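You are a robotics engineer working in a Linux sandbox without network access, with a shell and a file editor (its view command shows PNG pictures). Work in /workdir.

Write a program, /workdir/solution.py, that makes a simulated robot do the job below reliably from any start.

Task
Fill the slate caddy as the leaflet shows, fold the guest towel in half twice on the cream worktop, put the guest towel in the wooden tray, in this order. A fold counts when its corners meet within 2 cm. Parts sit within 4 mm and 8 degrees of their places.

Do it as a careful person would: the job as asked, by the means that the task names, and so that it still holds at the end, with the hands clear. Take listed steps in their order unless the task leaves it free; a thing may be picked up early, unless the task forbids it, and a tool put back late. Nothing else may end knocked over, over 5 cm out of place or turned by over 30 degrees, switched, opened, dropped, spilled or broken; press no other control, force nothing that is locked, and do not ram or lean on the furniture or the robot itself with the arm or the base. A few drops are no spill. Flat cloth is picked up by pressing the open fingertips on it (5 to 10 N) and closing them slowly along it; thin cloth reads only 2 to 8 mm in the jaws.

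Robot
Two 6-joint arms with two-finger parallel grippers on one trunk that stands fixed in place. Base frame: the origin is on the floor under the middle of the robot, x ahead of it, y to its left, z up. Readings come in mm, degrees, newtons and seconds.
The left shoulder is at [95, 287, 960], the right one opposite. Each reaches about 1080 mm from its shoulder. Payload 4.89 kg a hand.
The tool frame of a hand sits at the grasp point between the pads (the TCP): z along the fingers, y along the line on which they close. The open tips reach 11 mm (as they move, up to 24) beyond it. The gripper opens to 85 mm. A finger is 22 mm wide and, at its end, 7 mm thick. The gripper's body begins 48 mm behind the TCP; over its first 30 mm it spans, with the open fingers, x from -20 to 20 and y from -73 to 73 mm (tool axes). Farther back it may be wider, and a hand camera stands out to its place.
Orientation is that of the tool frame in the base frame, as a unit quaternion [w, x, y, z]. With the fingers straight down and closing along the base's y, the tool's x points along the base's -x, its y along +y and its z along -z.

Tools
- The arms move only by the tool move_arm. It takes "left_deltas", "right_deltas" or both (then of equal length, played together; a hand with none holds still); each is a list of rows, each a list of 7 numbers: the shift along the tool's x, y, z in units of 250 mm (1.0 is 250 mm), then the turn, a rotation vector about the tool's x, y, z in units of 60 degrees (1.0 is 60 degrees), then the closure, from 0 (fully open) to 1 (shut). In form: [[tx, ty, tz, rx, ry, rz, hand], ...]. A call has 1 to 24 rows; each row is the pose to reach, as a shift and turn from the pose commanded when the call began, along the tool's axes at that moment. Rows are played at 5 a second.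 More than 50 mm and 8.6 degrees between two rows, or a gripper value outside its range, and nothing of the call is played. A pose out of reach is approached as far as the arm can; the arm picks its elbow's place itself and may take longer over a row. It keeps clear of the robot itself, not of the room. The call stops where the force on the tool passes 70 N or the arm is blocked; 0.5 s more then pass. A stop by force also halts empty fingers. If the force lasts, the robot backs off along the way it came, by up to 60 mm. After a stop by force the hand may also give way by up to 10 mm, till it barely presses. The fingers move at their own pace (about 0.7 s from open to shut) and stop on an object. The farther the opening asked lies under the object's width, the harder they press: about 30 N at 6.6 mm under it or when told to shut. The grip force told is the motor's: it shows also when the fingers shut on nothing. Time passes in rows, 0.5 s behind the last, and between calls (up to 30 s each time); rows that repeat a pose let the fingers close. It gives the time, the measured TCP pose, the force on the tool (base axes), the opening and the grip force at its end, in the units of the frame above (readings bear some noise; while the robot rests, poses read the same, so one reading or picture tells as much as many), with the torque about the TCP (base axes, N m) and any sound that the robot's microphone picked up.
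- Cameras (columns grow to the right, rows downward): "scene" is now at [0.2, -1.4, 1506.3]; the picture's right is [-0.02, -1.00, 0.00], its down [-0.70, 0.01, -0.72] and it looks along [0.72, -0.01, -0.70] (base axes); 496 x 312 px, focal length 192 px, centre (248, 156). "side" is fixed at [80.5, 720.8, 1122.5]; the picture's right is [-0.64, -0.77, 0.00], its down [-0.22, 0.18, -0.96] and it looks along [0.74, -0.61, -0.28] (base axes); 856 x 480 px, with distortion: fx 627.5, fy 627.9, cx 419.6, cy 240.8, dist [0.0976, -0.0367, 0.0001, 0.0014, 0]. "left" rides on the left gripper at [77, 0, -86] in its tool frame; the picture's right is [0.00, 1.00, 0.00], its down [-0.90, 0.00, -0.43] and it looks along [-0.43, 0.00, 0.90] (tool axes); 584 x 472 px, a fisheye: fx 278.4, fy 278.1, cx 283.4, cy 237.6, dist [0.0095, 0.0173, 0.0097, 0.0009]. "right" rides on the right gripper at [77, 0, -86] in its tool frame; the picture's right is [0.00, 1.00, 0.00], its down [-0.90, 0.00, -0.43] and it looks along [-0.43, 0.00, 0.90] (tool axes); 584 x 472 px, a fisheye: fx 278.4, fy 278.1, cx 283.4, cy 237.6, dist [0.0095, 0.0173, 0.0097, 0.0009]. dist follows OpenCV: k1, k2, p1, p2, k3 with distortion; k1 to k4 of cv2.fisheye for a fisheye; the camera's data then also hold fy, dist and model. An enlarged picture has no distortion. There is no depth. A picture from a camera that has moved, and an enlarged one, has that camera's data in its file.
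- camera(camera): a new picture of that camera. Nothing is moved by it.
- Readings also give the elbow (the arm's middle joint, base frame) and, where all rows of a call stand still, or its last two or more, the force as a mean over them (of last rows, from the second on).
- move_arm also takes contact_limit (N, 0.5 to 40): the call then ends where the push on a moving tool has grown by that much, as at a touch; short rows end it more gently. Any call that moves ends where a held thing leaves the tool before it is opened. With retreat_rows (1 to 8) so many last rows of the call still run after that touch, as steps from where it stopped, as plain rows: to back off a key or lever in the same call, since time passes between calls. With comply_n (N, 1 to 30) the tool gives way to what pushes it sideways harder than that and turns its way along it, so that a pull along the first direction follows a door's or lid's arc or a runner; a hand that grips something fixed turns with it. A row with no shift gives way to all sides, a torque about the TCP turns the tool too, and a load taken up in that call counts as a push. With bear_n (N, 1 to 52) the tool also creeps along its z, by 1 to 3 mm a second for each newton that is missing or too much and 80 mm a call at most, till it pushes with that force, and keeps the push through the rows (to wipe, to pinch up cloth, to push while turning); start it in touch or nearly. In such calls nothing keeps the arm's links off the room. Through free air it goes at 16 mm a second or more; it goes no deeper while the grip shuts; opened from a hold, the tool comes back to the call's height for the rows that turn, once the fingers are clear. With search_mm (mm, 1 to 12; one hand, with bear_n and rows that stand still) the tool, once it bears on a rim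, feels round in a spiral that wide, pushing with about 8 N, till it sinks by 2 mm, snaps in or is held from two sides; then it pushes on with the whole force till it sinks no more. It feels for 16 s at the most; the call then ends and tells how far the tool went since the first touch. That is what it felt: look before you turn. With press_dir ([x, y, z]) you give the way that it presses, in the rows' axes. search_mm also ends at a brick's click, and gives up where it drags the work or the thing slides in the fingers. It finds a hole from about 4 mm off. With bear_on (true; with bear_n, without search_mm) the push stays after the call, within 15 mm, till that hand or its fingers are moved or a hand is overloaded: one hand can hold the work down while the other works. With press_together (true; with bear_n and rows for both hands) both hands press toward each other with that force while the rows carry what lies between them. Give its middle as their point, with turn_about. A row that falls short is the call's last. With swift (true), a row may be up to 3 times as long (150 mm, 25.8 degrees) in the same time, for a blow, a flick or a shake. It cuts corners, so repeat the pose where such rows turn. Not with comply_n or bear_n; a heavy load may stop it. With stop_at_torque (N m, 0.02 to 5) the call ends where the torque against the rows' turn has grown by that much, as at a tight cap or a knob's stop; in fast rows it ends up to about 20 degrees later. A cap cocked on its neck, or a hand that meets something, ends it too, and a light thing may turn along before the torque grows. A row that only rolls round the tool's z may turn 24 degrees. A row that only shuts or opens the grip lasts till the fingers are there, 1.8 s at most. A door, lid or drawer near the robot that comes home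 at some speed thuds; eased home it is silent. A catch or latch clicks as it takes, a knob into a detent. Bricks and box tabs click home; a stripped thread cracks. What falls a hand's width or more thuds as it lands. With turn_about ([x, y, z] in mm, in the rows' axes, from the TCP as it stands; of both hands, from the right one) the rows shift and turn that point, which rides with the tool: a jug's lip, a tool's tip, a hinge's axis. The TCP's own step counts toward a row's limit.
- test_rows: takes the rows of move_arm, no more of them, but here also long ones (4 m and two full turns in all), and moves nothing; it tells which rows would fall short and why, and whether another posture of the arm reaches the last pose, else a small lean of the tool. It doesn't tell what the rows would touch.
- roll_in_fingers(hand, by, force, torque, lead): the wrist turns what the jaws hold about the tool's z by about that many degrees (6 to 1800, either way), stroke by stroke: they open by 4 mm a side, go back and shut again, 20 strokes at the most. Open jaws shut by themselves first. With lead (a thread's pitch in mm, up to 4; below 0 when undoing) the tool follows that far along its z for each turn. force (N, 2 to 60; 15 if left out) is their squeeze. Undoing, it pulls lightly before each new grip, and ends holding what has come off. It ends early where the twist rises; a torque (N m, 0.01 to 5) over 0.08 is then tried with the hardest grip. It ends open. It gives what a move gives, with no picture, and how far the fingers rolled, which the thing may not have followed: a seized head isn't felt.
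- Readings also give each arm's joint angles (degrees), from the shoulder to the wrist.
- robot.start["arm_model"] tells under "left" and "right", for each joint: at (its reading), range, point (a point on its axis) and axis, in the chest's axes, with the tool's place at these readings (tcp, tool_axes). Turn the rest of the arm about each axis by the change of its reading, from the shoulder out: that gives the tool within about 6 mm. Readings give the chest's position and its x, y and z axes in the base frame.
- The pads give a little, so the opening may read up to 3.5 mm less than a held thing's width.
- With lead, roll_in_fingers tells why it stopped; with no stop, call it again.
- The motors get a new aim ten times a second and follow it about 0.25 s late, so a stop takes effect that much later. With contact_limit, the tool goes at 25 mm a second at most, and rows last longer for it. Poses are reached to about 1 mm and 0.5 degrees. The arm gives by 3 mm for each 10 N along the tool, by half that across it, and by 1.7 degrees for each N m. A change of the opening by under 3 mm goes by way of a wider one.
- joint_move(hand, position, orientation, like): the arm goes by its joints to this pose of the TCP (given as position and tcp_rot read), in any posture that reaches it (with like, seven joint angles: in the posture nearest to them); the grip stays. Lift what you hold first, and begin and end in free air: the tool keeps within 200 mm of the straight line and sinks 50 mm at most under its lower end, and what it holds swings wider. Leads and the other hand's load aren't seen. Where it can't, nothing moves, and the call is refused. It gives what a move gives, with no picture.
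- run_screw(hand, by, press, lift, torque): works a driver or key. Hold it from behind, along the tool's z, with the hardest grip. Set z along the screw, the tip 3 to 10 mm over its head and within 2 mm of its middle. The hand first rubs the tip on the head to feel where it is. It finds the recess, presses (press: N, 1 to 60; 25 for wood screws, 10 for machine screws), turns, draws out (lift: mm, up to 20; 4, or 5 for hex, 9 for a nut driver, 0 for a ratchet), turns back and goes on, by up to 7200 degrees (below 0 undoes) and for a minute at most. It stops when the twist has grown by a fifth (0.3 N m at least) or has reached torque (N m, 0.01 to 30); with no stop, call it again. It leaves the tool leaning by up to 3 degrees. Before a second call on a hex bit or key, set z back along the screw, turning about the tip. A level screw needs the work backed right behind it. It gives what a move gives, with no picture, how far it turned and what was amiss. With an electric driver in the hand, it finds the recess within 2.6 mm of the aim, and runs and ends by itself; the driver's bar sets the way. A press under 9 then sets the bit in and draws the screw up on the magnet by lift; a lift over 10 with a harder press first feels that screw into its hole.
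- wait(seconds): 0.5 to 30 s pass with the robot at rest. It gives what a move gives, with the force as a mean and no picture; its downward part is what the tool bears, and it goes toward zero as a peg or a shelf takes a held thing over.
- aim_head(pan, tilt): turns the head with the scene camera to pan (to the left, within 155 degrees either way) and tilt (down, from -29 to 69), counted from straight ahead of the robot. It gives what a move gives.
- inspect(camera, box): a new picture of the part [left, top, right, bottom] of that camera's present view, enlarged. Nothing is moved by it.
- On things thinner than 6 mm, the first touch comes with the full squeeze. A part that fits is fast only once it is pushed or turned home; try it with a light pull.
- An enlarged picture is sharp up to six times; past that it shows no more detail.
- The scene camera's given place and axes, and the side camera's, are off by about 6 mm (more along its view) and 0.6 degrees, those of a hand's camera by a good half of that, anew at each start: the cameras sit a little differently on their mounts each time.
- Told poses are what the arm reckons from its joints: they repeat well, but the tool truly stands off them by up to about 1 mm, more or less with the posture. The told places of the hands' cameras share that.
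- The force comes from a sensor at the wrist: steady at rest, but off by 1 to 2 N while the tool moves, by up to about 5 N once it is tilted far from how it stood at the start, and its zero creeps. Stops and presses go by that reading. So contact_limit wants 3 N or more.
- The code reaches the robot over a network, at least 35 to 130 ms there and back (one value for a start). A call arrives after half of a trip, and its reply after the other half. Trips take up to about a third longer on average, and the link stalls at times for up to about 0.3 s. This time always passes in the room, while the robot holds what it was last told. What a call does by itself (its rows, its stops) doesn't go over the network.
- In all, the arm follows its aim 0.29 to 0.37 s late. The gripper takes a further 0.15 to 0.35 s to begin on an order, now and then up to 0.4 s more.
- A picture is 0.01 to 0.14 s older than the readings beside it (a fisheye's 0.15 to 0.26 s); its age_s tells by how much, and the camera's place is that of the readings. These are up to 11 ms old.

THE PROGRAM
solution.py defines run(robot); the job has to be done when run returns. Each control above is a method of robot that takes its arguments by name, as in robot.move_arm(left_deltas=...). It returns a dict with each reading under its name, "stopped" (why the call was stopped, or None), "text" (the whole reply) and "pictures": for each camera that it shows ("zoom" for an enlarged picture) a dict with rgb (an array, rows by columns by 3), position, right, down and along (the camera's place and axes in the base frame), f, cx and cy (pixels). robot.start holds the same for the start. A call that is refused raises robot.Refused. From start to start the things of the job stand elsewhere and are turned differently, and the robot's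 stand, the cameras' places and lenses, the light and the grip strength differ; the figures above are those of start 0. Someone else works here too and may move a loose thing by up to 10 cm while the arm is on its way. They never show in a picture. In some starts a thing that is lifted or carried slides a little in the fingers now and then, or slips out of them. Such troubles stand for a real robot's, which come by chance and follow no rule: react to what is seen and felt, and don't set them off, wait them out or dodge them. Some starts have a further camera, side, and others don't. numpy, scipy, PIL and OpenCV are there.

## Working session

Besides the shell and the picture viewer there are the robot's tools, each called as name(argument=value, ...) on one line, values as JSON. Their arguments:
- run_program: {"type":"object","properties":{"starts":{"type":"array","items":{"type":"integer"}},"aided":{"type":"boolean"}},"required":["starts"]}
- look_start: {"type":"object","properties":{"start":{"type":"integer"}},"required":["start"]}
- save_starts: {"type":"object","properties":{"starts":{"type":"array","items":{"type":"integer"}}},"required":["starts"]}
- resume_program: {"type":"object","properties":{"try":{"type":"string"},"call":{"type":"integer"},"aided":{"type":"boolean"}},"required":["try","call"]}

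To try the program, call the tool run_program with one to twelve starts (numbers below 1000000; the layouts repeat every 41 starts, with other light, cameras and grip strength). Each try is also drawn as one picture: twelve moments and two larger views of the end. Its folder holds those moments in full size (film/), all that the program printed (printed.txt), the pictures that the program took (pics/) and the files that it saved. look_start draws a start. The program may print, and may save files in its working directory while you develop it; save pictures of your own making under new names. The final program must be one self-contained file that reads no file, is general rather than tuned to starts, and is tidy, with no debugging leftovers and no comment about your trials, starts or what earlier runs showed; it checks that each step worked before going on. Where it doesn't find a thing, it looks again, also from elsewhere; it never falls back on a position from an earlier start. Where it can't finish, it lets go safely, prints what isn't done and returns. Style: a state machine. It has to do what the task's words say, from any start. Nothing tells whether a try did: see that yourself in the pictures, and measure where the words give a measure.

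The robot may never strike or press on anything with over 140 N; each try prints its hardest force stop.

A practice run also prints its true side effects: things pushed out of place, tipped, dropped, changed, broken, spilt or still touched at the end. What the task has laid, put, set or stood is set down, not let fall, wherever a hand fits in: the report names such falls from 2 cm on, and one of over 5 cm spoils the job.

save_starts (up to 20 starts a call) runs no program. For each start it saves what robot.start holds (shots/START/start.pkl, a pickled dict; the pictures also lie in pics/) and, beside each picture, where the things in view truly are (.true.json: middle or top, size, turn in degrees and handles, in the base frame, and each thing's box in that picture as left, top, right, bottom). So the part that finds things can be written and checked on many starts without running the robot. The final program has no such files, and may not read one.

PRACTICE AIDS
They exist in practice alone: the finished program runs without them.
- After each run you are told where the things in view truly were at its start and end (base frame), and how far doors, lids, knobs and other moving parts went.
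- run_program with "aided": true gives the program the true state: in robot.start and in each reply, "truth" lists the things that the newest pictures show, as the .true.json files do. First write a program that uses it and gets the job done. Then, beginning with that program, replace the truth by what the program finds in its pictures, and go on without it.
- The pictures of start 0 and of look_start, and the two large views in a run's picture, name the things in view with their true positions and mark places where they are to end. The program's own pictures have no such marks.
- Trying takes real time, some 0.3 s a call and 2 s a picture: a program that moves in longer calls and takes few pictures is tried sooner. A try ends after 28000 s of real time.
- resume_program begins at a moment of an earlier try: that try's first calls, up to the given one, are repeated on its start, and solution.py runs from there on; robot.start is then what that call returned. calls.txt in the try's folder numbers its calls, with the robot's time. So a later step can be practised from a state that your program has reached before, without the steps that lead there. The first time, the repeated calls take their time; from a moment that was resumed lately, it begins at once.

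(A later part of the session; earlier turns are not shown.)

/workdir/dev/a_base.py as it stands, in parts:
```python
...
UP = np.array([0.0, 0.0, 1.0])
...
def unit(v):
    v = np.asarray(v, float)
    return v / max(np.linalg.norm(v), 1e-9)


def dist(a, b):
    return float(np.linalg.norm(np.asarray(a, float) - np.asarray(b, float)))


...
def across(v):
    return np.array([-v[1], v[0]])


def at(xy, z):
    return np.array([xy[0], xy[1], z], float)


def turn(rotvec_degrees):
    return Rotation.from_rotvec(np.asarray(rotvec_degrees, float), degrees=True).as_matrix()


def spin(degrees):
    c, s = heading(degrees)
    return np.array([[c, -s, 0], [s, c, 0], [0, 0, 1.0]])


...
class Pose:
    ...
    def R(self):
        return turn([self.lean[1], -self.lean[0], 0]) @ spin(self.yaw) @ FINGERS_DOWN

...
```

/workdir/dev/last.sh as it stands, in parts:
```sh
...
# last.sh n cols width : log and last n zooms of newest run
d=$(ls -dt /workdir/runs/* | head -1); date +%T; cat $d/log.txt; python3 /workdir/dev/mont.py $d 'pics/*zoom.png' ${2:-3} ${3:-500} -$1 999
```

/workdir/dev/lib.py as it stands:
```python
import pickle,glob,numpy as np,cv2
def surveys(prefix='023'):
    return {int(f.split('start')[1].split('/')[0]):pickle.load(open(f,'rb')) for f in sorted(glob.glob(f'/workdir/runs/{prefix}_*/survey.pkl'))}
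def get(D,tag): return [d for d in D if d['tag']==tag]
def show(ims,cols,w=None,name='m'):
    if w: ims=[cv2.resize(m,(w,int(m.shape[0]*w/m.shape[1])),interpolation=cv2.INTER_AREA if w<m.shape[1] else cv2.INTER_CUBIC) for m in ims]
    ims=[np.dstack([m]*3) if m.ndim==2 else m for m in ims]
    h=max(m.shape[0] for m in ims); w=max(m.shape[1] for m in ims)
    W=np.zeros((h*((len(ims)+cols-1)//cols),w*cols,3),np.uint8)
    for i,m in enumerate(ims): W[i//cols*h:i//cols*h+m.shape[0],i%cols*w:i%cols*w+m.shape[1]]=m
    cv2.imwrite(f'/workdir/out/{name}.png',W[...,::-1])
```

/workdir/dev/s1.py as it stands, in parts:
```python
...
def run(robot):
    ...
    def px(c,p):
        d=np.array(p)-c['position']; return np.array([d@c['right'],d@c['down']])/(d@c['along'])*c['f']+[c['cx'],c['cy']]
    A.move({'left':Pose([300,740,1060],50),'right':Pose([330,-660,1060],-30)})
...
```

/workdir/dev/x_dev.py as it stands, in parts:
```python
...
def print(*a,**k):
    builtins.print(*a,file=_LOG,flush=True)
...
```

```bash
cd /workdir && cat > /tmp/v1.py <<'E'
import sys; sys.path.insert(0,'/workdir/dev')
from lib import *
S=surveys()
D=S[0]
for d in D: print(d['tag'], d['pic']['rgb'].shape, {k:(np.round(v,3).tolist() if k not in('rgb','model') else '') for k,v in d['pic'].items() if k in('f','fy','cx','cy','age_s','position')})
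import json
print(json.dumps(D[-1]['truth'],indent=0).replace('\n',' '))
show([get(D,'scene')[0]['pic']['rgb']]+[d['pic']['rgb'] for d in get(D,'zoom')]+[get(D,'leaflet')[0]['pic']['rgb']],2,w=800)
E
python3 /tmp/v1.py; nproc; free -g
```

```text
scene (312, 496, 3) {'position': [1.9, 0.2, 1509.5], 'f': 192.1, 'cx': 248.0, 'cy': 156.0, 'age_s': 0.097}
zoom (312, 496, 3) {'position': [2.0, 0.2, 1509.5], 'f': 951.3, 'cx': 703.6, 'cy': 143.6, 'age_s': 0.108}
zoom (312, 496, 3) {'position': [1.9, 0.2, 1509.5], 'f': 951.3, 'cx': 423.8, 'cy': 143.6, 'age_s': 0.115}
zoom (312, 496, 3) {'position': [2.0, 0.2, 1509.5], 'f': 951.3, 'cx': 144.0, 'cy': 143.6, 'age_s': 0.105}
zoom (312, 496, 3) {'position': [2.0, 0.2, 1509.5], 'f': 951.3, 'cx': -83.8, 'cy': 143.6, 'age_s': 0.109}
leaflet (312, 496, 3) {'position': [2.0, 0.2, 1509.5], 'f': 821.0, 'cx': 301.4, 'cy': 299.2, 'age_s': 0.126}
cal left (472, 584, 3) {'position': [710.1, 305.3, 1014.5], 'f': 278.4, 'cx': 283.4, 'cy': 237.6, 'fy': 278.1, 'age_s': 0.206}
cal right (472, 584, 3) {'position': [722.3, -335.4, 1013.4], 'f': 278.4, 'cx': 283.4, 'cy': 237.6, 'fy': 278.1, 'age_s': 0.235}
cal left (472, 584, 3) {'position': [773.4, 351.4, 985.9], 'f': 278.4, 'cx': 283.4, 'cy': 237.6, 'fy': 278.1, 'age_s': 0.197}
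cal right (472, 584, 3) {'position': [787.6, -290.5, 986.5], 'f': 278.4, 'cx': 283.4, 'cy': 237.6, 'fy': 278.1, 'age_s': 0.232}
cal left (472, 584, 3) {'position': [773.2, 260.7, 985.4], 'f': 278.4, 'cx': 283.4, 'cy': 237.6, 'fy': 278.1, 'age_s': 0.224}
cal right (472, 584, 3) {'position': [786.8, -380.5, 985.8], 'f': 278.4, 'cx': 283.4, 'cy': 237.6, 'fy': 278.1, 'age_s': 0.24}
survey (472, 584, 3) {'position': [662.7, 450.8, 1105.4], 'f': 278.4, 'cx': 283.4, 'cy': 237.6, 'fy': 278.1, 'age_s': 0.212}
heap (472, 584, 3) {'position': [746.7, -102.4, 1016.2], 'f': 278.4, 'cx': 283.4, 'cy': 237.6, 'fy': 278.1, 'age_s': 0.238}
dental kit (472, 584, 3) {'position': [848.8, 168.9, 958.8], 'f': 278.4, 'cx': 283.4, 'cy': 237.6, 'fy': 278.1, 'age_s': 0.206}
dental kit zoom (584, 584, 3) {'position': [848.8, 169.0, 958.8], 'f': 732.0, 'cx': 293.0, 'cy': 347.0, 'age_s': 0.21}
guest soap (472, 584, 3) {'position': [821.1, 362.9, 966.2], 'f': 278.4, 'cx': 283.4, 'cy': 237.6, 'fy': 278.1, 'age_s': 0.205}
guest soap zoom (584, 584, 3) {'position': [821.1, 362.9, 966.2], 'f': 732.0, 'cx': 293.0, 'cy': 347.0, 'age_s': 0.215}
mini shower gel (472, 584, 3) {'position': [859.5, 397.6, 965.6], 'f': 278.4, 'cx': 283.4, 'cy': 237.6, 'fy': 278.1, 'age_s': 0.201}
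mini shower gel zoom (584, 584, 3) {'position': [859.6, 397.6, 965.6], 'f': 732.0, 'cx': 293.0, 'cy': 347.0, 'age_s': 0.228}
mini lotion (472, 584, 3) {'position': [686.4, 547.0, 965.2], 'f': 278.4, 'cx': 283.4, 'cy': 237.6, 'fy': 278.1, 'age_s': 0.209}
mini lotion zoom (584, 584, 3) {'position': [686.4, 547.1, 965.2], 'f': 732.0, 'cx': 293.0, 'cy': 347.0, 'age_s': 0.202}
mini conditioner (472, 584, 3) {'position': [635.8, 439.0, 964.6], 'f': 278.4, 'cx': 283.4, 'cy': 237.6, 'fy': 278.1, 'age_s': 0.202}
mini conditioner zoom (584, 584, 3) {'position': [635.7, 438.9, 964.7], 'f': 732.0, 'cx': 293.0, 'cy': 347.0, 'age_s': 0.205}
mini shampoo (472, 584, 3) {'position': [756.2, 502.7, 965.9], 'f': 278.4, 'cx': 283.4, 'cy': 237.6, 'fy': 278.1, 'age_s': 0.218}
mini shampoo zoom (584, 584, 3) {'position': [756.3, 502.8, 965.9], 'f': 732.0, 'cx': 293.0, 'cy': 347.0, 'age_s': 0.212}
{ "slate caddy": { "name": "slate caddy", "centre": [ 807.0, 306.0, 753.0 ], "size": [ 60.0, 270.0, 26.0 ], "yaw": -85.0, "tilt": 0, "foot_top_z": [ 740.0, 766.0 ] }, "mini shampoo": { "name": "mini shampoo", "centre": [ 830.0, 526.0, 780.0 ], "size": [ 28.0, 28.0, 81.0 ], "yaw": 172.0, "tilt": 0, "foot_top_z": [ 740.0, 821.0 ] }, "mini conditioner": { "name": "mini conditioner", "centre": [ 709.0, 460.0, 780.0 ], "size": [ 28.0, 28.0, 81.0 ], "yaw": 136.0, "tilt": 0, "foot_top_z": [ 740.0, 821.0 ] }, "mini lotion": { "name": "mini lotion", "centre": [ 757.0, 576.0, 780.0 ], "size": [ 28.0, 28.0, 81.0 ], "yaw": -74.0, "tilt": 0, "foot_top_z": [ 740.0, 821.0 ] }, "mini shower gel": { "name": "mini shower gel", "centre": [ 936.0, 408.0, 780.0 ], "size": [ 28.0, 28.0, 81.0 ], "yaw": 3.0, "tilt": 0, "foot_top_z": [ 740.0, 821.0 ] }, "guest soap": { "name": "guest soap", "centre": [ 857.0, 432.0, 770.0 ],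 "size": [ 46.0, 24.0, 60.0 ], "yaw": -27.0, "tilt": 0, "foot_top_z": [ 740.0, 800.0 ] }, "dental kit": { "name": "dental kit", "centre": [ 928.0, 143.0, 782.0 ], "size": [ 30.0, 18.0, 85.0 ], "yaw": -108.0, "tilt": 0, "foot_top_z": [ 740.0, 825.0 ] }, "guest towel": { "name": "guest towel", "centre": [ 853.0, -72.0, 762.0 ], "corners": [ [ 931.0, -187.0, 743.0 ], [ 818.0, 44.0, 750.0 ], [ 789.0, 23.0, 756.0 ], [ 831.0, -202.0, 752.0 ] ], "top_z": 807.0, "own_corners": [ [ 858.0, 17.0, 743.0 ], [ 818.0, -114.0, 743.0 ], [ 831.0, -202.0, 752.0 ], [ 909.0, -4.0, 744.0 ] ], "lies_open": 0.25 }, "cream worktop": { "name": "cream worktop", "top": [ 1005.0, 0.0, 740.0 ], "size": [ 1420.0, 700.0 ], "yaw": -90.0 }, "towel tray": { "name": "towel tray", "top": [ 820.0, -335.0, 746.0 ], "size": [ 178.0, 258.0 ], "yaw": -90.0 }, "wooden tray": { "name": "wooden tray", "centre": [ 820.0, -335.0, 751.0 ], "size": [ 190.0, 270.0, 22.0 ], "yaw": -90.0, "tilt": 0, "foot_top_z": [ 740.0, 762.0 ] }, "leaflet": { "name": "leaflet", "centre": [ 1157.0, 40.0, 873.0 ], "size": [ 420.0, 193.0, 265.0 ], "yaw": -77.0, "tilt": 0, "foot_top_z": [ 740.0, 1005.0 ] } }
2
               total        used        free      shared  buff/cache   available
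Mem:               3           0           3           0           0           3
Swap:              0           0           0
```

View /workdir/out/m.png

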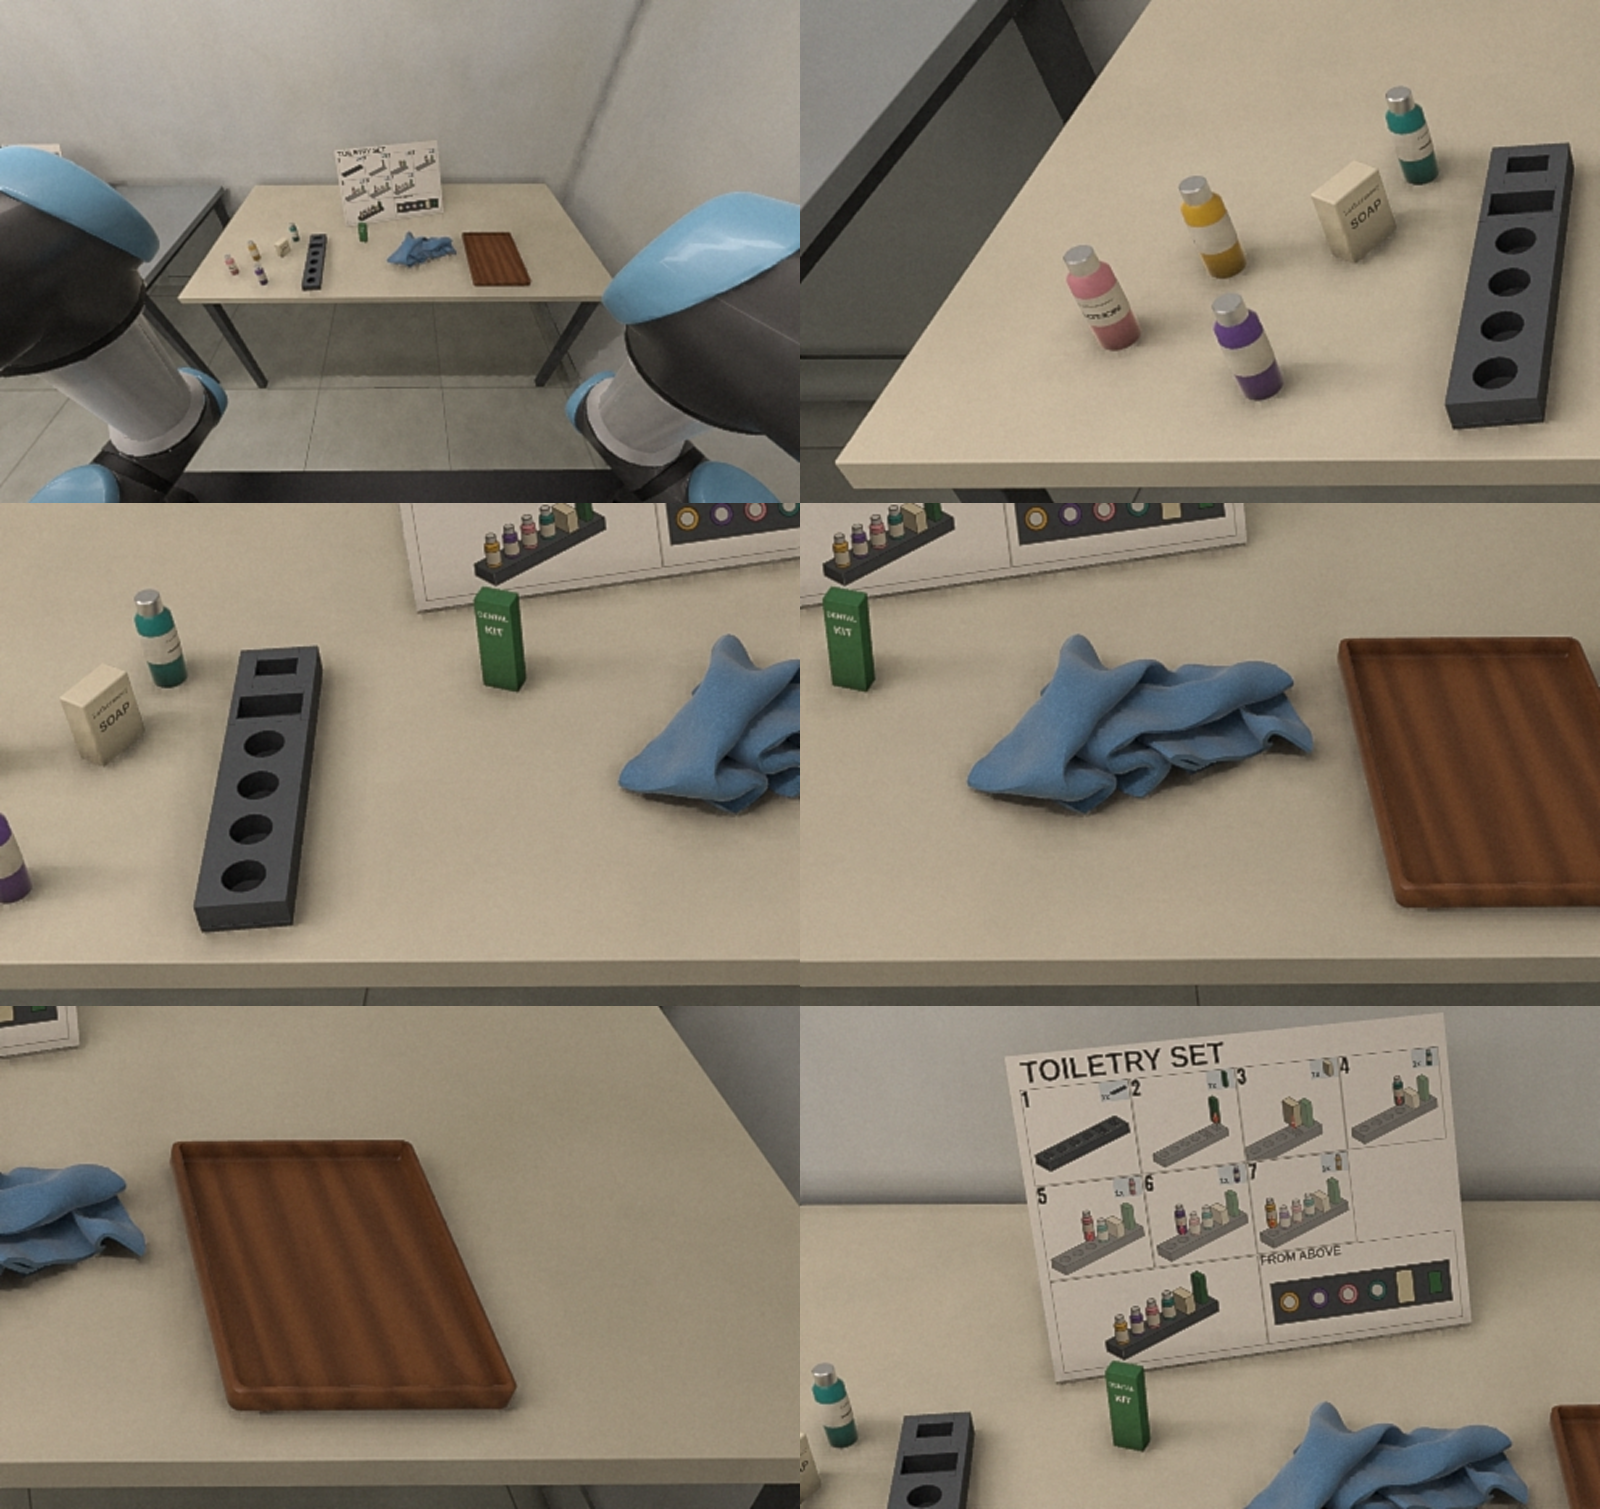

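```bash
cd /workdir && cat > /tmp/v1.py <<'E'
import sys; sys.path.insert(0,'/workdir/dev')
from lib import *
S=surveys()
D=S[0]
tags=['cal left','cal right','survey','heap','dental kit','guest soap','mini shower gel','mini lotion']
ims=[]
for t in tags: ims+=[d['pic']['rgb'] for d in get(D,t)]
show(ims,3)
E
python3 /tmp/v1.py
```

```text
(no output)
```

View /workdir/out/m.png

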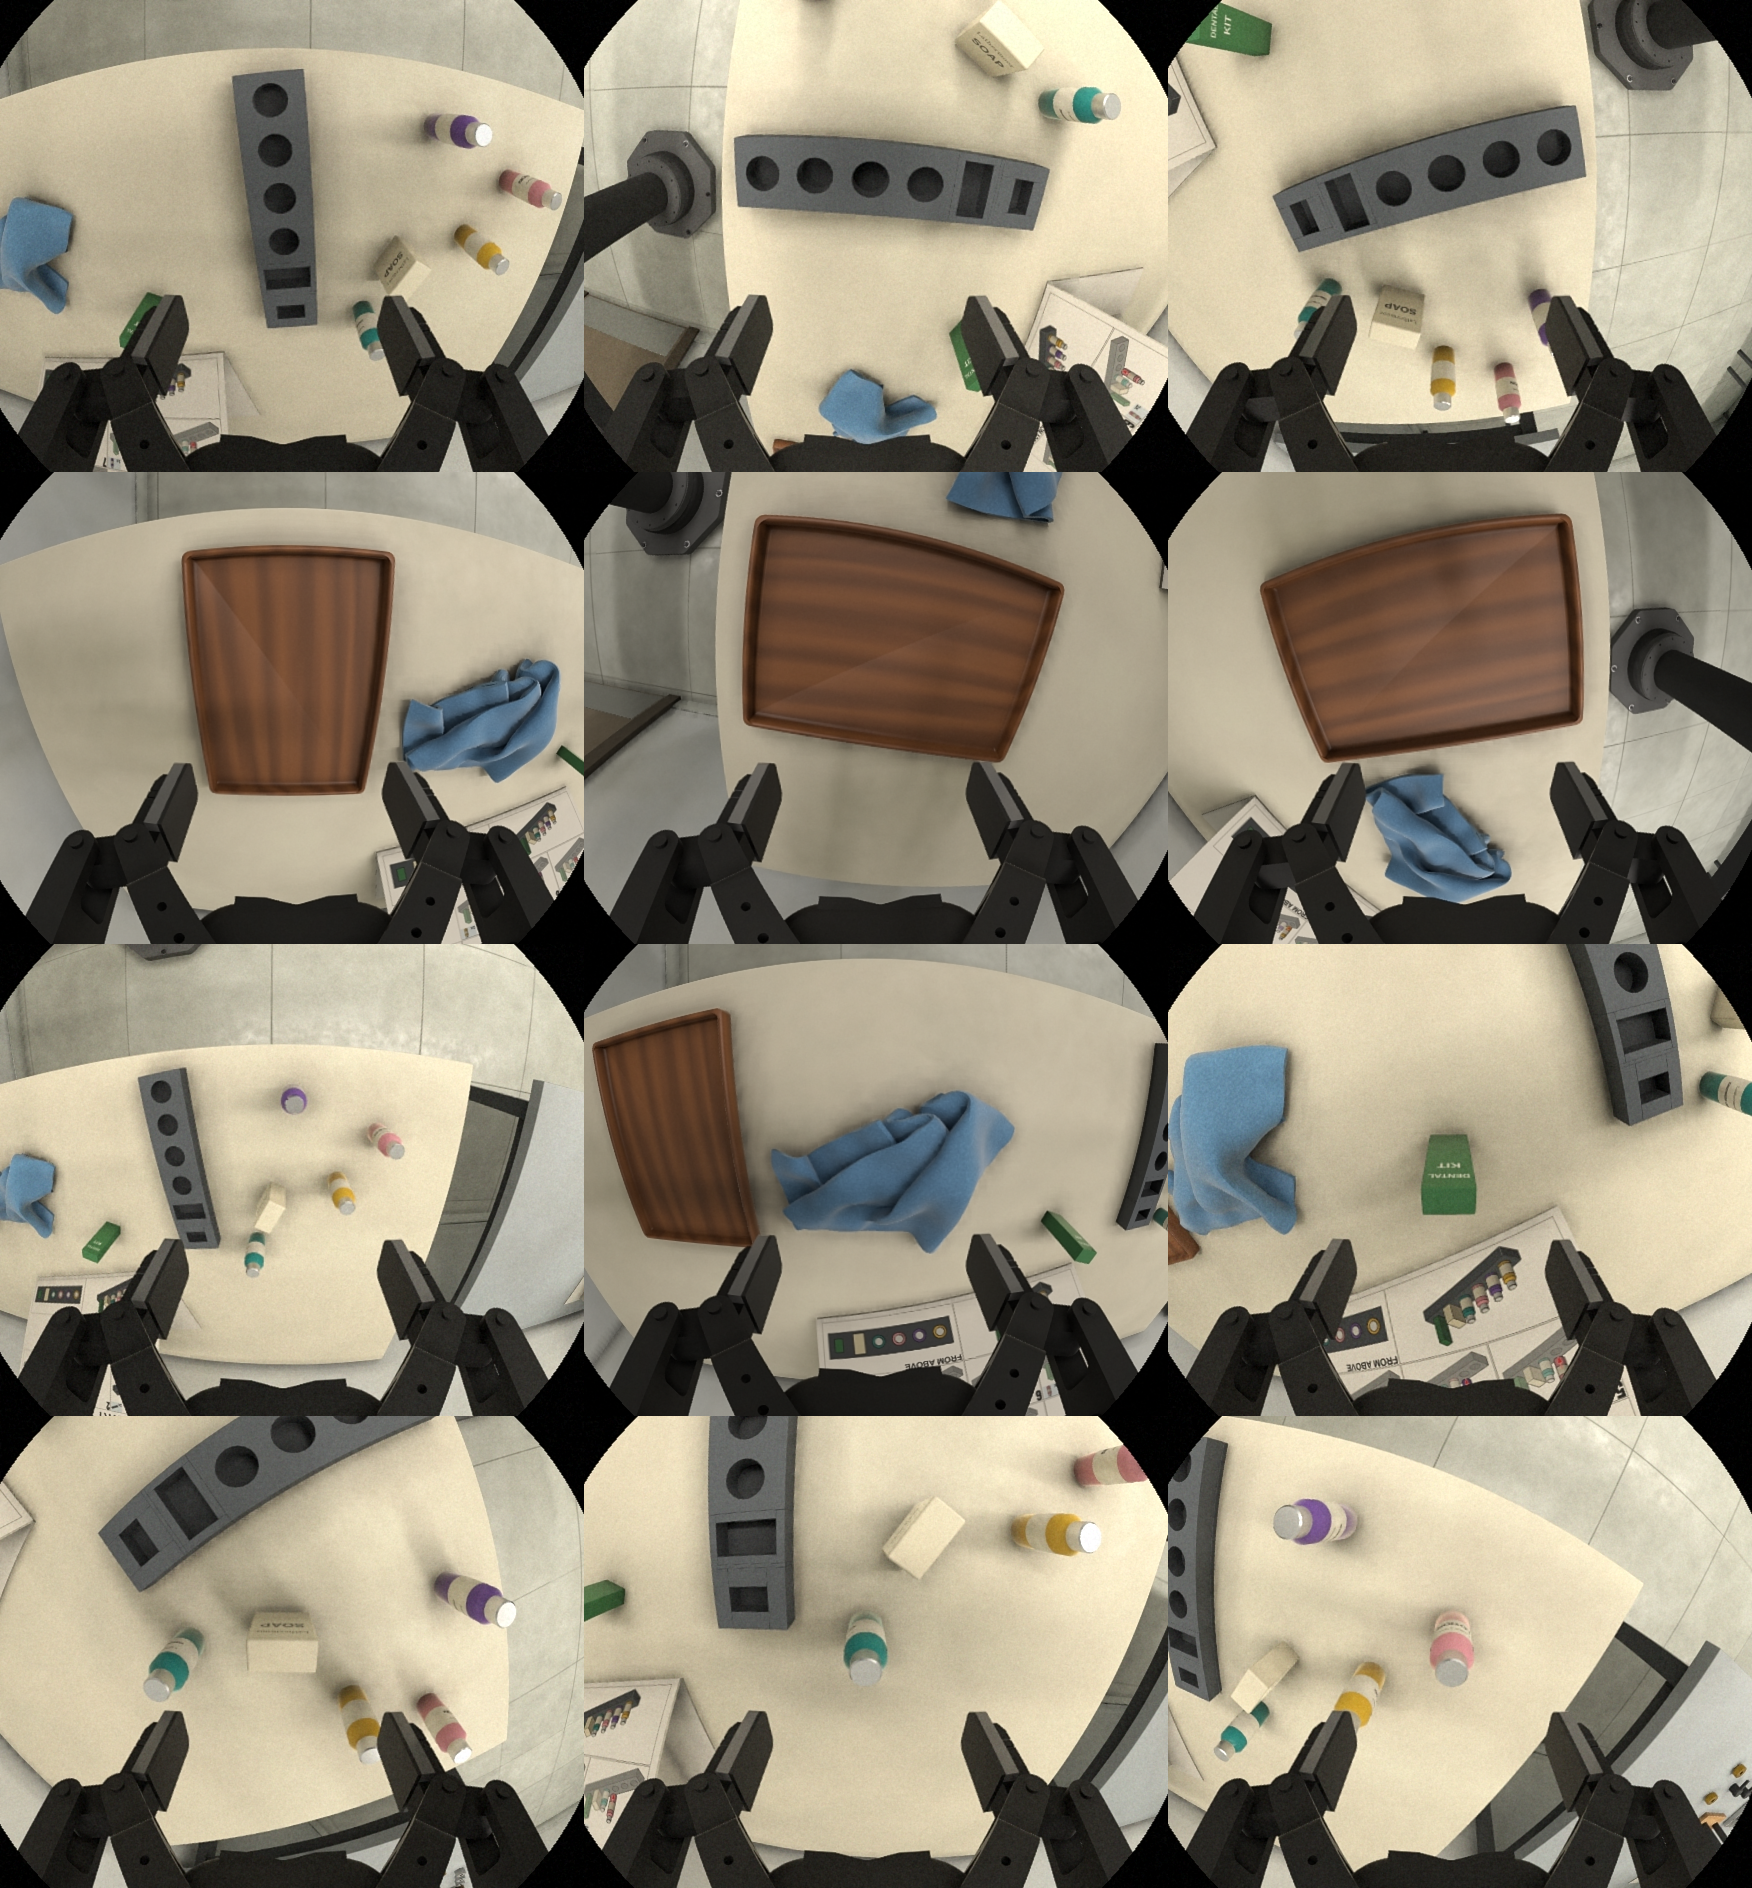

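```bash
cd /workdir && cat > dev/b_view.py <<'E'


# ----------------------------------------------------------------------------
# Cameras
# ----------------------------------------------------------------------------

class View:
    """A picture with its camera. mounts holds each camera's error: a shift and a turn in its own axes."""

    def __init__(self, camera, picture, mounts):
        self.camera, self.mounts = camera, mounts
        self.rgb = picture["rgb"]
        self.told_origin = np.array(picture["position"], float)
        along = unit(picture["along"])
        right = unit(np.cross(picture["down"], along))
        self.told_axes = np.column_stack([right, np.cross(along, right), along])
        self.focal = np.array([picture["f"], picture.get("fy", picture["f"])])
        self.middle = np.array([picture["cx"], picture["cy"]]) - 0.5
        self.fisheye = np.array(picture["dist"][:4]) if picture.get("model") == "fisheye" else None
        self.size = np.array(self.rgb.shape[1::-1])
        self.smooth = cv2.GaussianBlur(self.rgb.astype(np.float32), (0, 0), 0.7)

    @property
    def origin(self):
        return self.told_origin + self.told_axes @ self.mounts[self.camera][:3]

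    @property
    def axes(self):
        return self.told_axes @ turn(self.mounts[self.camera][3:])

    def bent(self, angle):
        return angle * (1 + sum(k * angle ** (2 * i + 2) for i, k in enumerate(self.fisheye)))

    def project(self, points):
        v = (np.asarray(points, float) - self.origin) @ self.axes
        if self.fisheye is None:
            flat = v[..., :2] / np.maximum(v[..., 2:], 1.0)
        else:
            off = np.linalg.norm(v[..., :2], axis=-1, keepdims=True) + 1e-9
            flat = v[..., :2] / off * self.bent(np.arctan2(off, v[..., 2:]))
        return flat * self.focal + self.middle

    def rays(self, pixels):
        flat = (np.asarray(pixels, float) - self.middle) / self.focal
        off = np.linalg.norm(flat, axis=-1, keepdims=True) + 1e-9
        if self.fisheye is None:
            angle = np.arctan(off)
        else:
            angles = np.linspace(0, 1.6, 400)
            angle = np.interp(off, self.bent(angles), angles)
        return np.concatenate([flat / off * np.sin(angle), np.cos(angle)], axis=-1) @ self.axes.T

    def on_level(self, pixels, z):
        """Where these pixels lie if they are at the height z."""
        rays = self.rays(pixels)
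        return self.origin + rays * (z - self.origin[2]) / np.minimum(rays[..., 2:], -1e-3)

    def shows(self, pixels, margin=3.0):
        inside = np.all((pixels > margin) & (pixels < self.size - 1 - margin), axis=-1)
        if self.fisheye is not None:
            inside &= np.linalg.norm((pixels - self.middle) / self.focal, axis=-1) < 1.05
        return inside

    def sample(self, pixels, image=None):
        image = self.smooth if image is None else image
        flat = np.asarray(pixels, np.float32).reshape(-1, 2)
        padded = np.resize(flat, (-(-len(flat) // 512) or 1, 512, 2))
        values = cv2.remap(image, padded, None, cv2.INTER_LINEAR, borderMode=cv2.BORDER_REPLICATE)
        return values.reshape(-1, *image.shape[2:])[:len(flat)].reshape(*np.shape(pixels)[:-1], *image.shape[2:])
E
cat > dev/ld.py <<'E'
import sys; sys.path.insert(0,'/workdir/dev')
from lib import *
import glob as _g
def load(*names):
    ns={}
    src=''.join(open(f'/workdir/dev/{n}').read() for n in names)
    open('/tmp/_src.py','w').write(src)
    exec(compile(src,'/tmp/_src.py','exec'),ns); return ns
E
cat > /tmp/v2.py <<'E'
import sys; sys.path.insert(0,'/workdir/dev')
from ld import *
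globals().update(load('a_base.py','b_view.py'))
S=surveys()
ims=[]
for s in (0,1,5,8):
  D=S[s]; M={c:np.zeros(6) for c in('scene','left','right')}
  T=D[-1]['truth']['slate caddy']; c=np.array(T['centre']); R=spin(T['yaw'])
  for d in get(D,'cal left')[1:2]:
    V=View('left',d['pic'],M); print(d['pic']['right'],d['pic']['position'],d['pic']['dist'],d['pic']['f'])
    a,b=np.meshgrid(np.arange(-150,150,0.2),np.arange(-40,40,0.2))
    P=np.stack([b,a,np.full_like(a,13)],-1)@R.T+c
    im=V.sample(V.project(P),V.rgb); ims.append(np.clip(im*2.0,0,255).astype(np.uint8))
show(ims,1)
E
python3 /tmp/v2.py
```

```text
[9.848e-01 1.736e-01 1.000e-04] [773.4 351.4 985.9] [0.0095 0.0173 0.0097 0.0009] 278.4
[0.9856 0.169  0.002 ] [772.9 164.1 986.2] [0.0095 0.0173 0.0097 0.0009] 278.4
[ 0.9855  0.1698 -0.0021] [781.8 261.2 985.9] [0.0095 0.0173 0.0097 0.0009] 278.4
[9.855e-01 1.696e-01 1.000e-04] [689.3 329.  986.4] [0.0095 0.0173 0.0097 0.0009] 278.4
```

View /workdir/out/m.png

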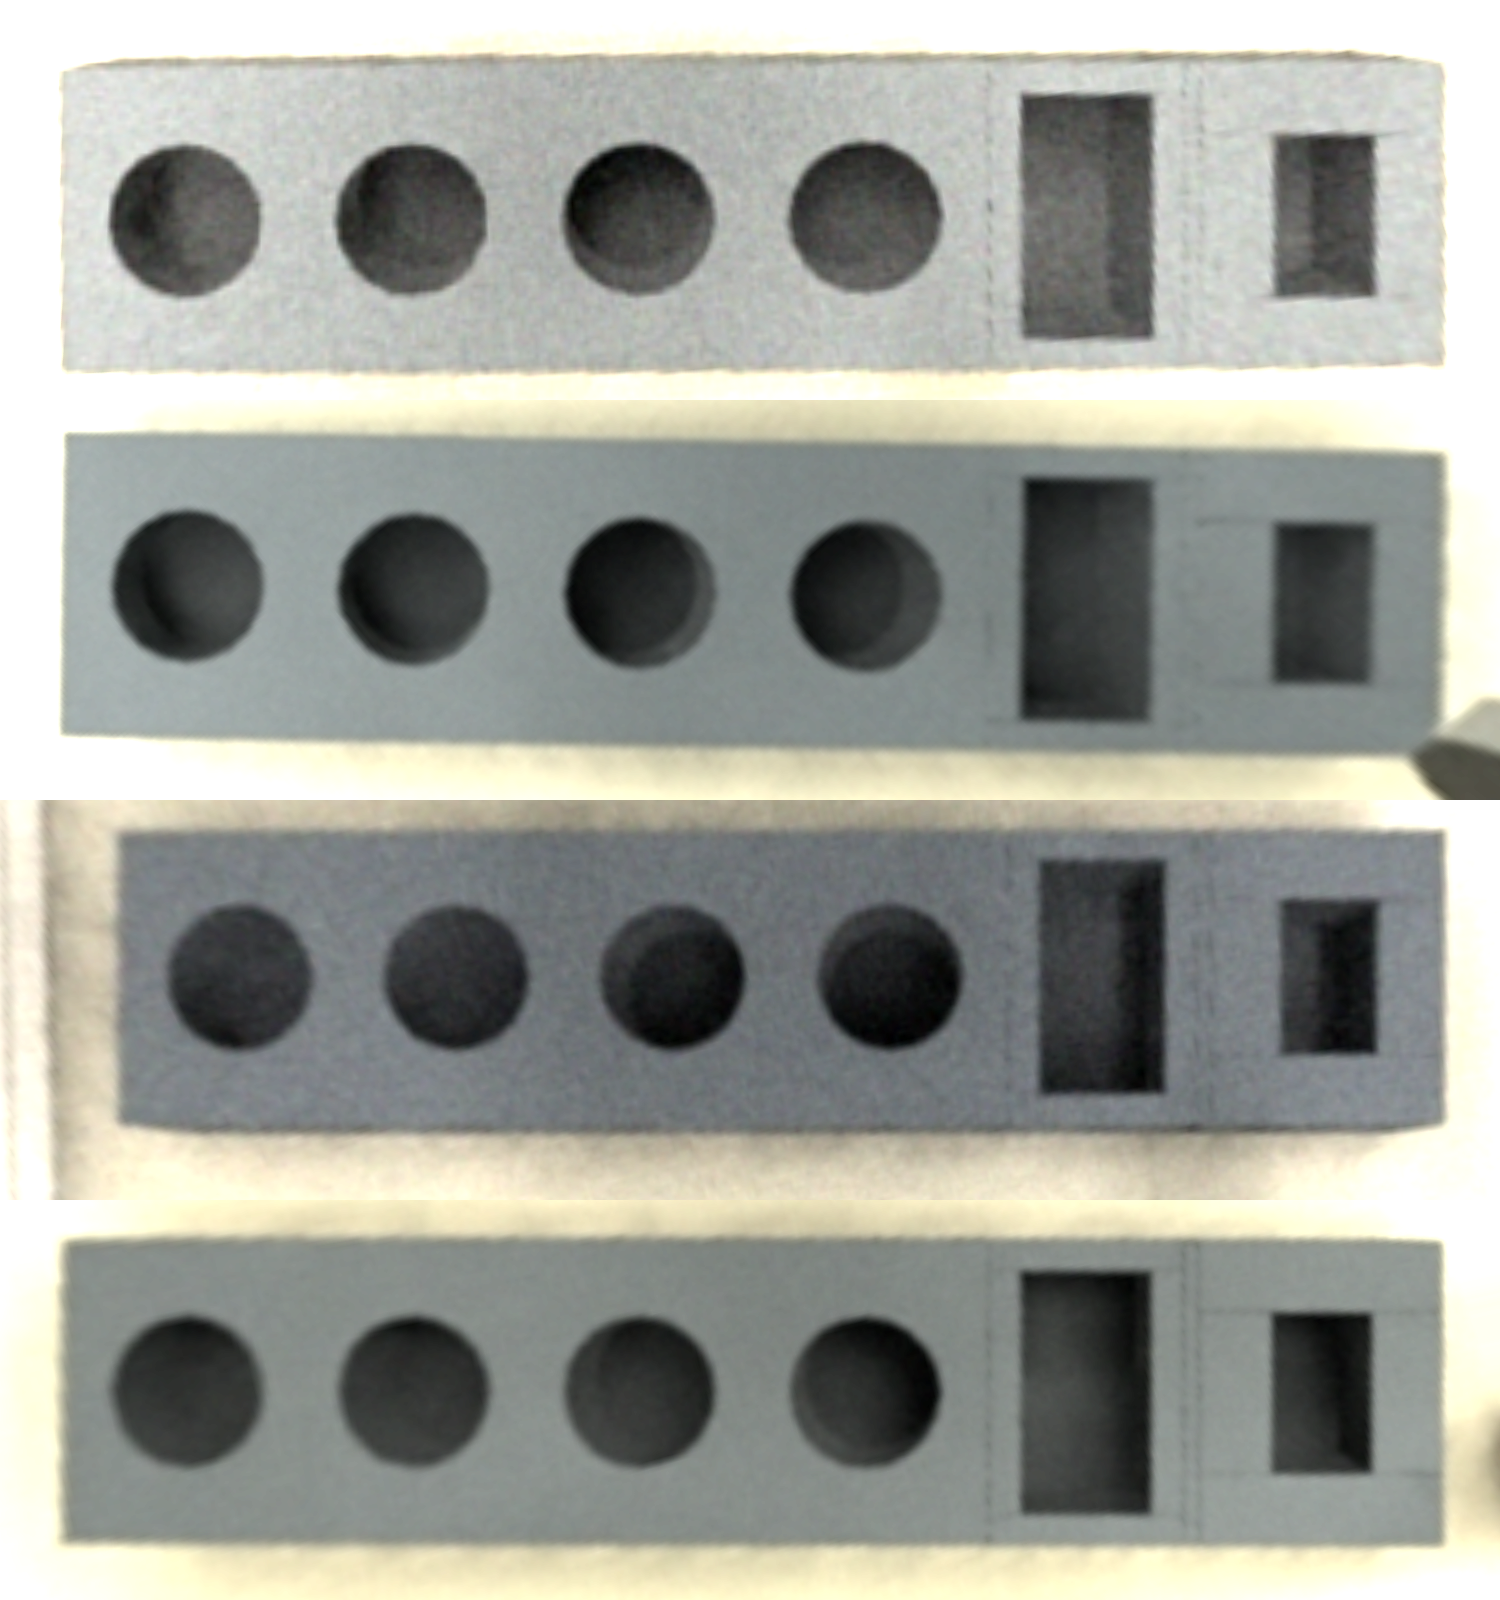

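```bash
cd /workdir && cat > /tmp/v3.py <<'E'
import sys; sys.path.insert(0,'/workdir/dev')
from ld import *
globals().update(load('a_base.py','b_view.py'))
S=surveys()
ims=[]
def crop(V,p,r,n=200):
    u=V.project(p); k=r*V.focal[0]/dist(p,V.origin)
    a,b=np.meshgrid(np.linspace(-k,k,n),np.linspace(-k,k,n)); return V.sample(np.stack([a,b],-1)+u,V.rgb)
for s,D in S.items():
  M={c:np.zeros(6) for c in('scene','left','right')}
  T=D[-1]['truth']
  for n in ('guest soap','dental kit'):
    p=np.array(T[n]['centre'])
    Z=[View('scene',d['pic'],M) for d in get(D,'zoom')]
    V=min(Z,key=lambda V:dist(V.project(p),V.size/2))
    ims.append(crop(V,p,65)); ims.append(crop(View('left',get(D,n)[0]['pic'],M),p,55))
  print(s,T['guest soap']['yaw'],T['dental kit']['yaw'])
show(ims,8)
E
python3 /tmp/v3.py
```

```text
0 -27.0 -108.0
1 -172.0 63.0
11 -2.0 -152.0
17 -176.0 173.0
22 171.0 -152.0
25 -37.0 -139.0
31 -131.0 11.0
33 -156.0 -166.0
34 -37.0 -167.0
40 60.0 53.0
5 37.0 58.0
8 -175.0 25.0
```

View /workdir/out/m.png

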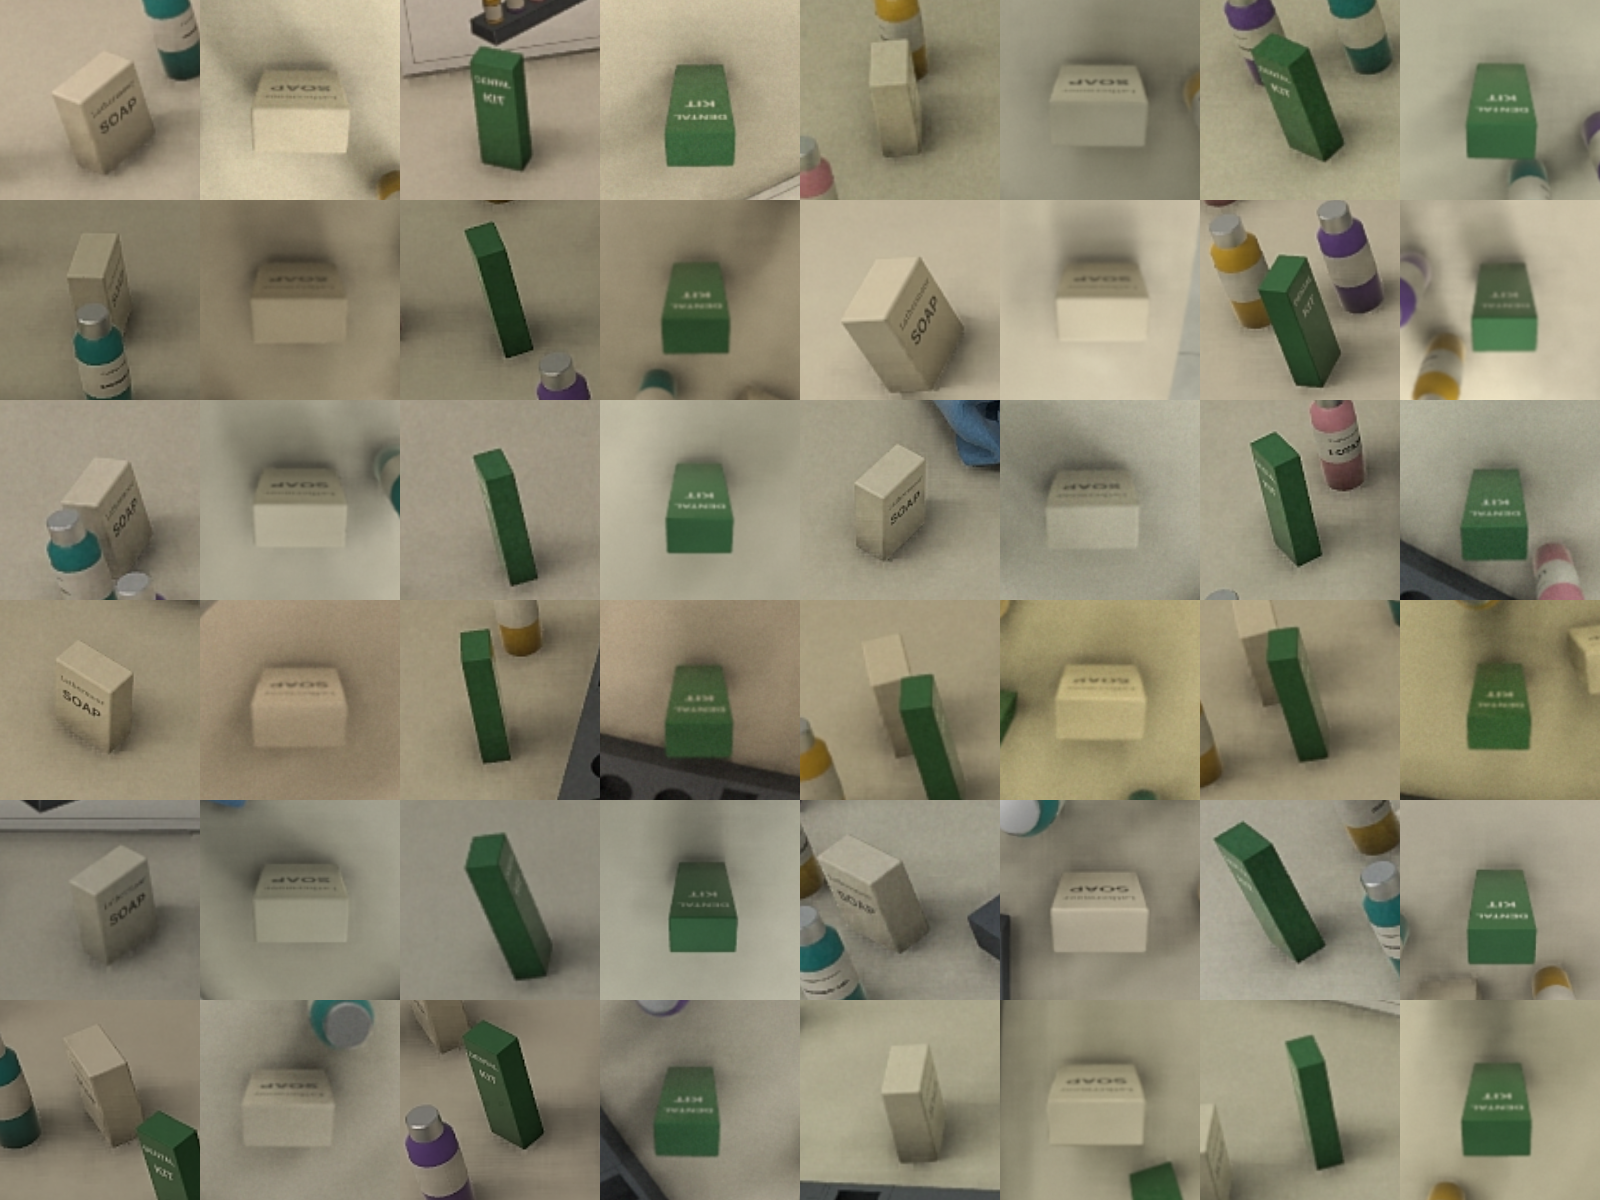

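```bash
cd /workdir && cat > /tmp/v3.py <<'E'
import sys; sys.path.insert(0,'/workdir/dev')
from ld import *
globals().update(load('a_base.py','b_view.py'))
S=surveys()
ims=[]
for s in (0,25,34):
  D=S[s]
  M={c:np.zeros(6) for c in('scene','left','right')}
  T=D[-1]['truth']
  for n in ('mini lotion','mini shower gel','mini conditioner','mini shampoo'):
    p=np.array(T[n]['centre'])
    Z=[View('scene',d['pic'],M) for d in get(D,'zoom')]
    V=min(Z,key=lambda V:dist(V.project(p),V.size/2))
    a,b=np.meshgrid(np.arange(-30,30,0.25),np.arange(115,-35,-0.25))
    n_=at(across(unit((p-V.origin)[:2])),0)
    P=at(p,740)+a[...,None]*n_+b[...,None]*UP
    im=V.sample(V.project(P),V.rgb).copy()
    for z in range(0,90,10): im[int((115-z)*4),:12]=(255,0,0)
    ims.append(im)
show(ims,6)
E
python3 /tmp/v3.py
```

```text
(no output)
```

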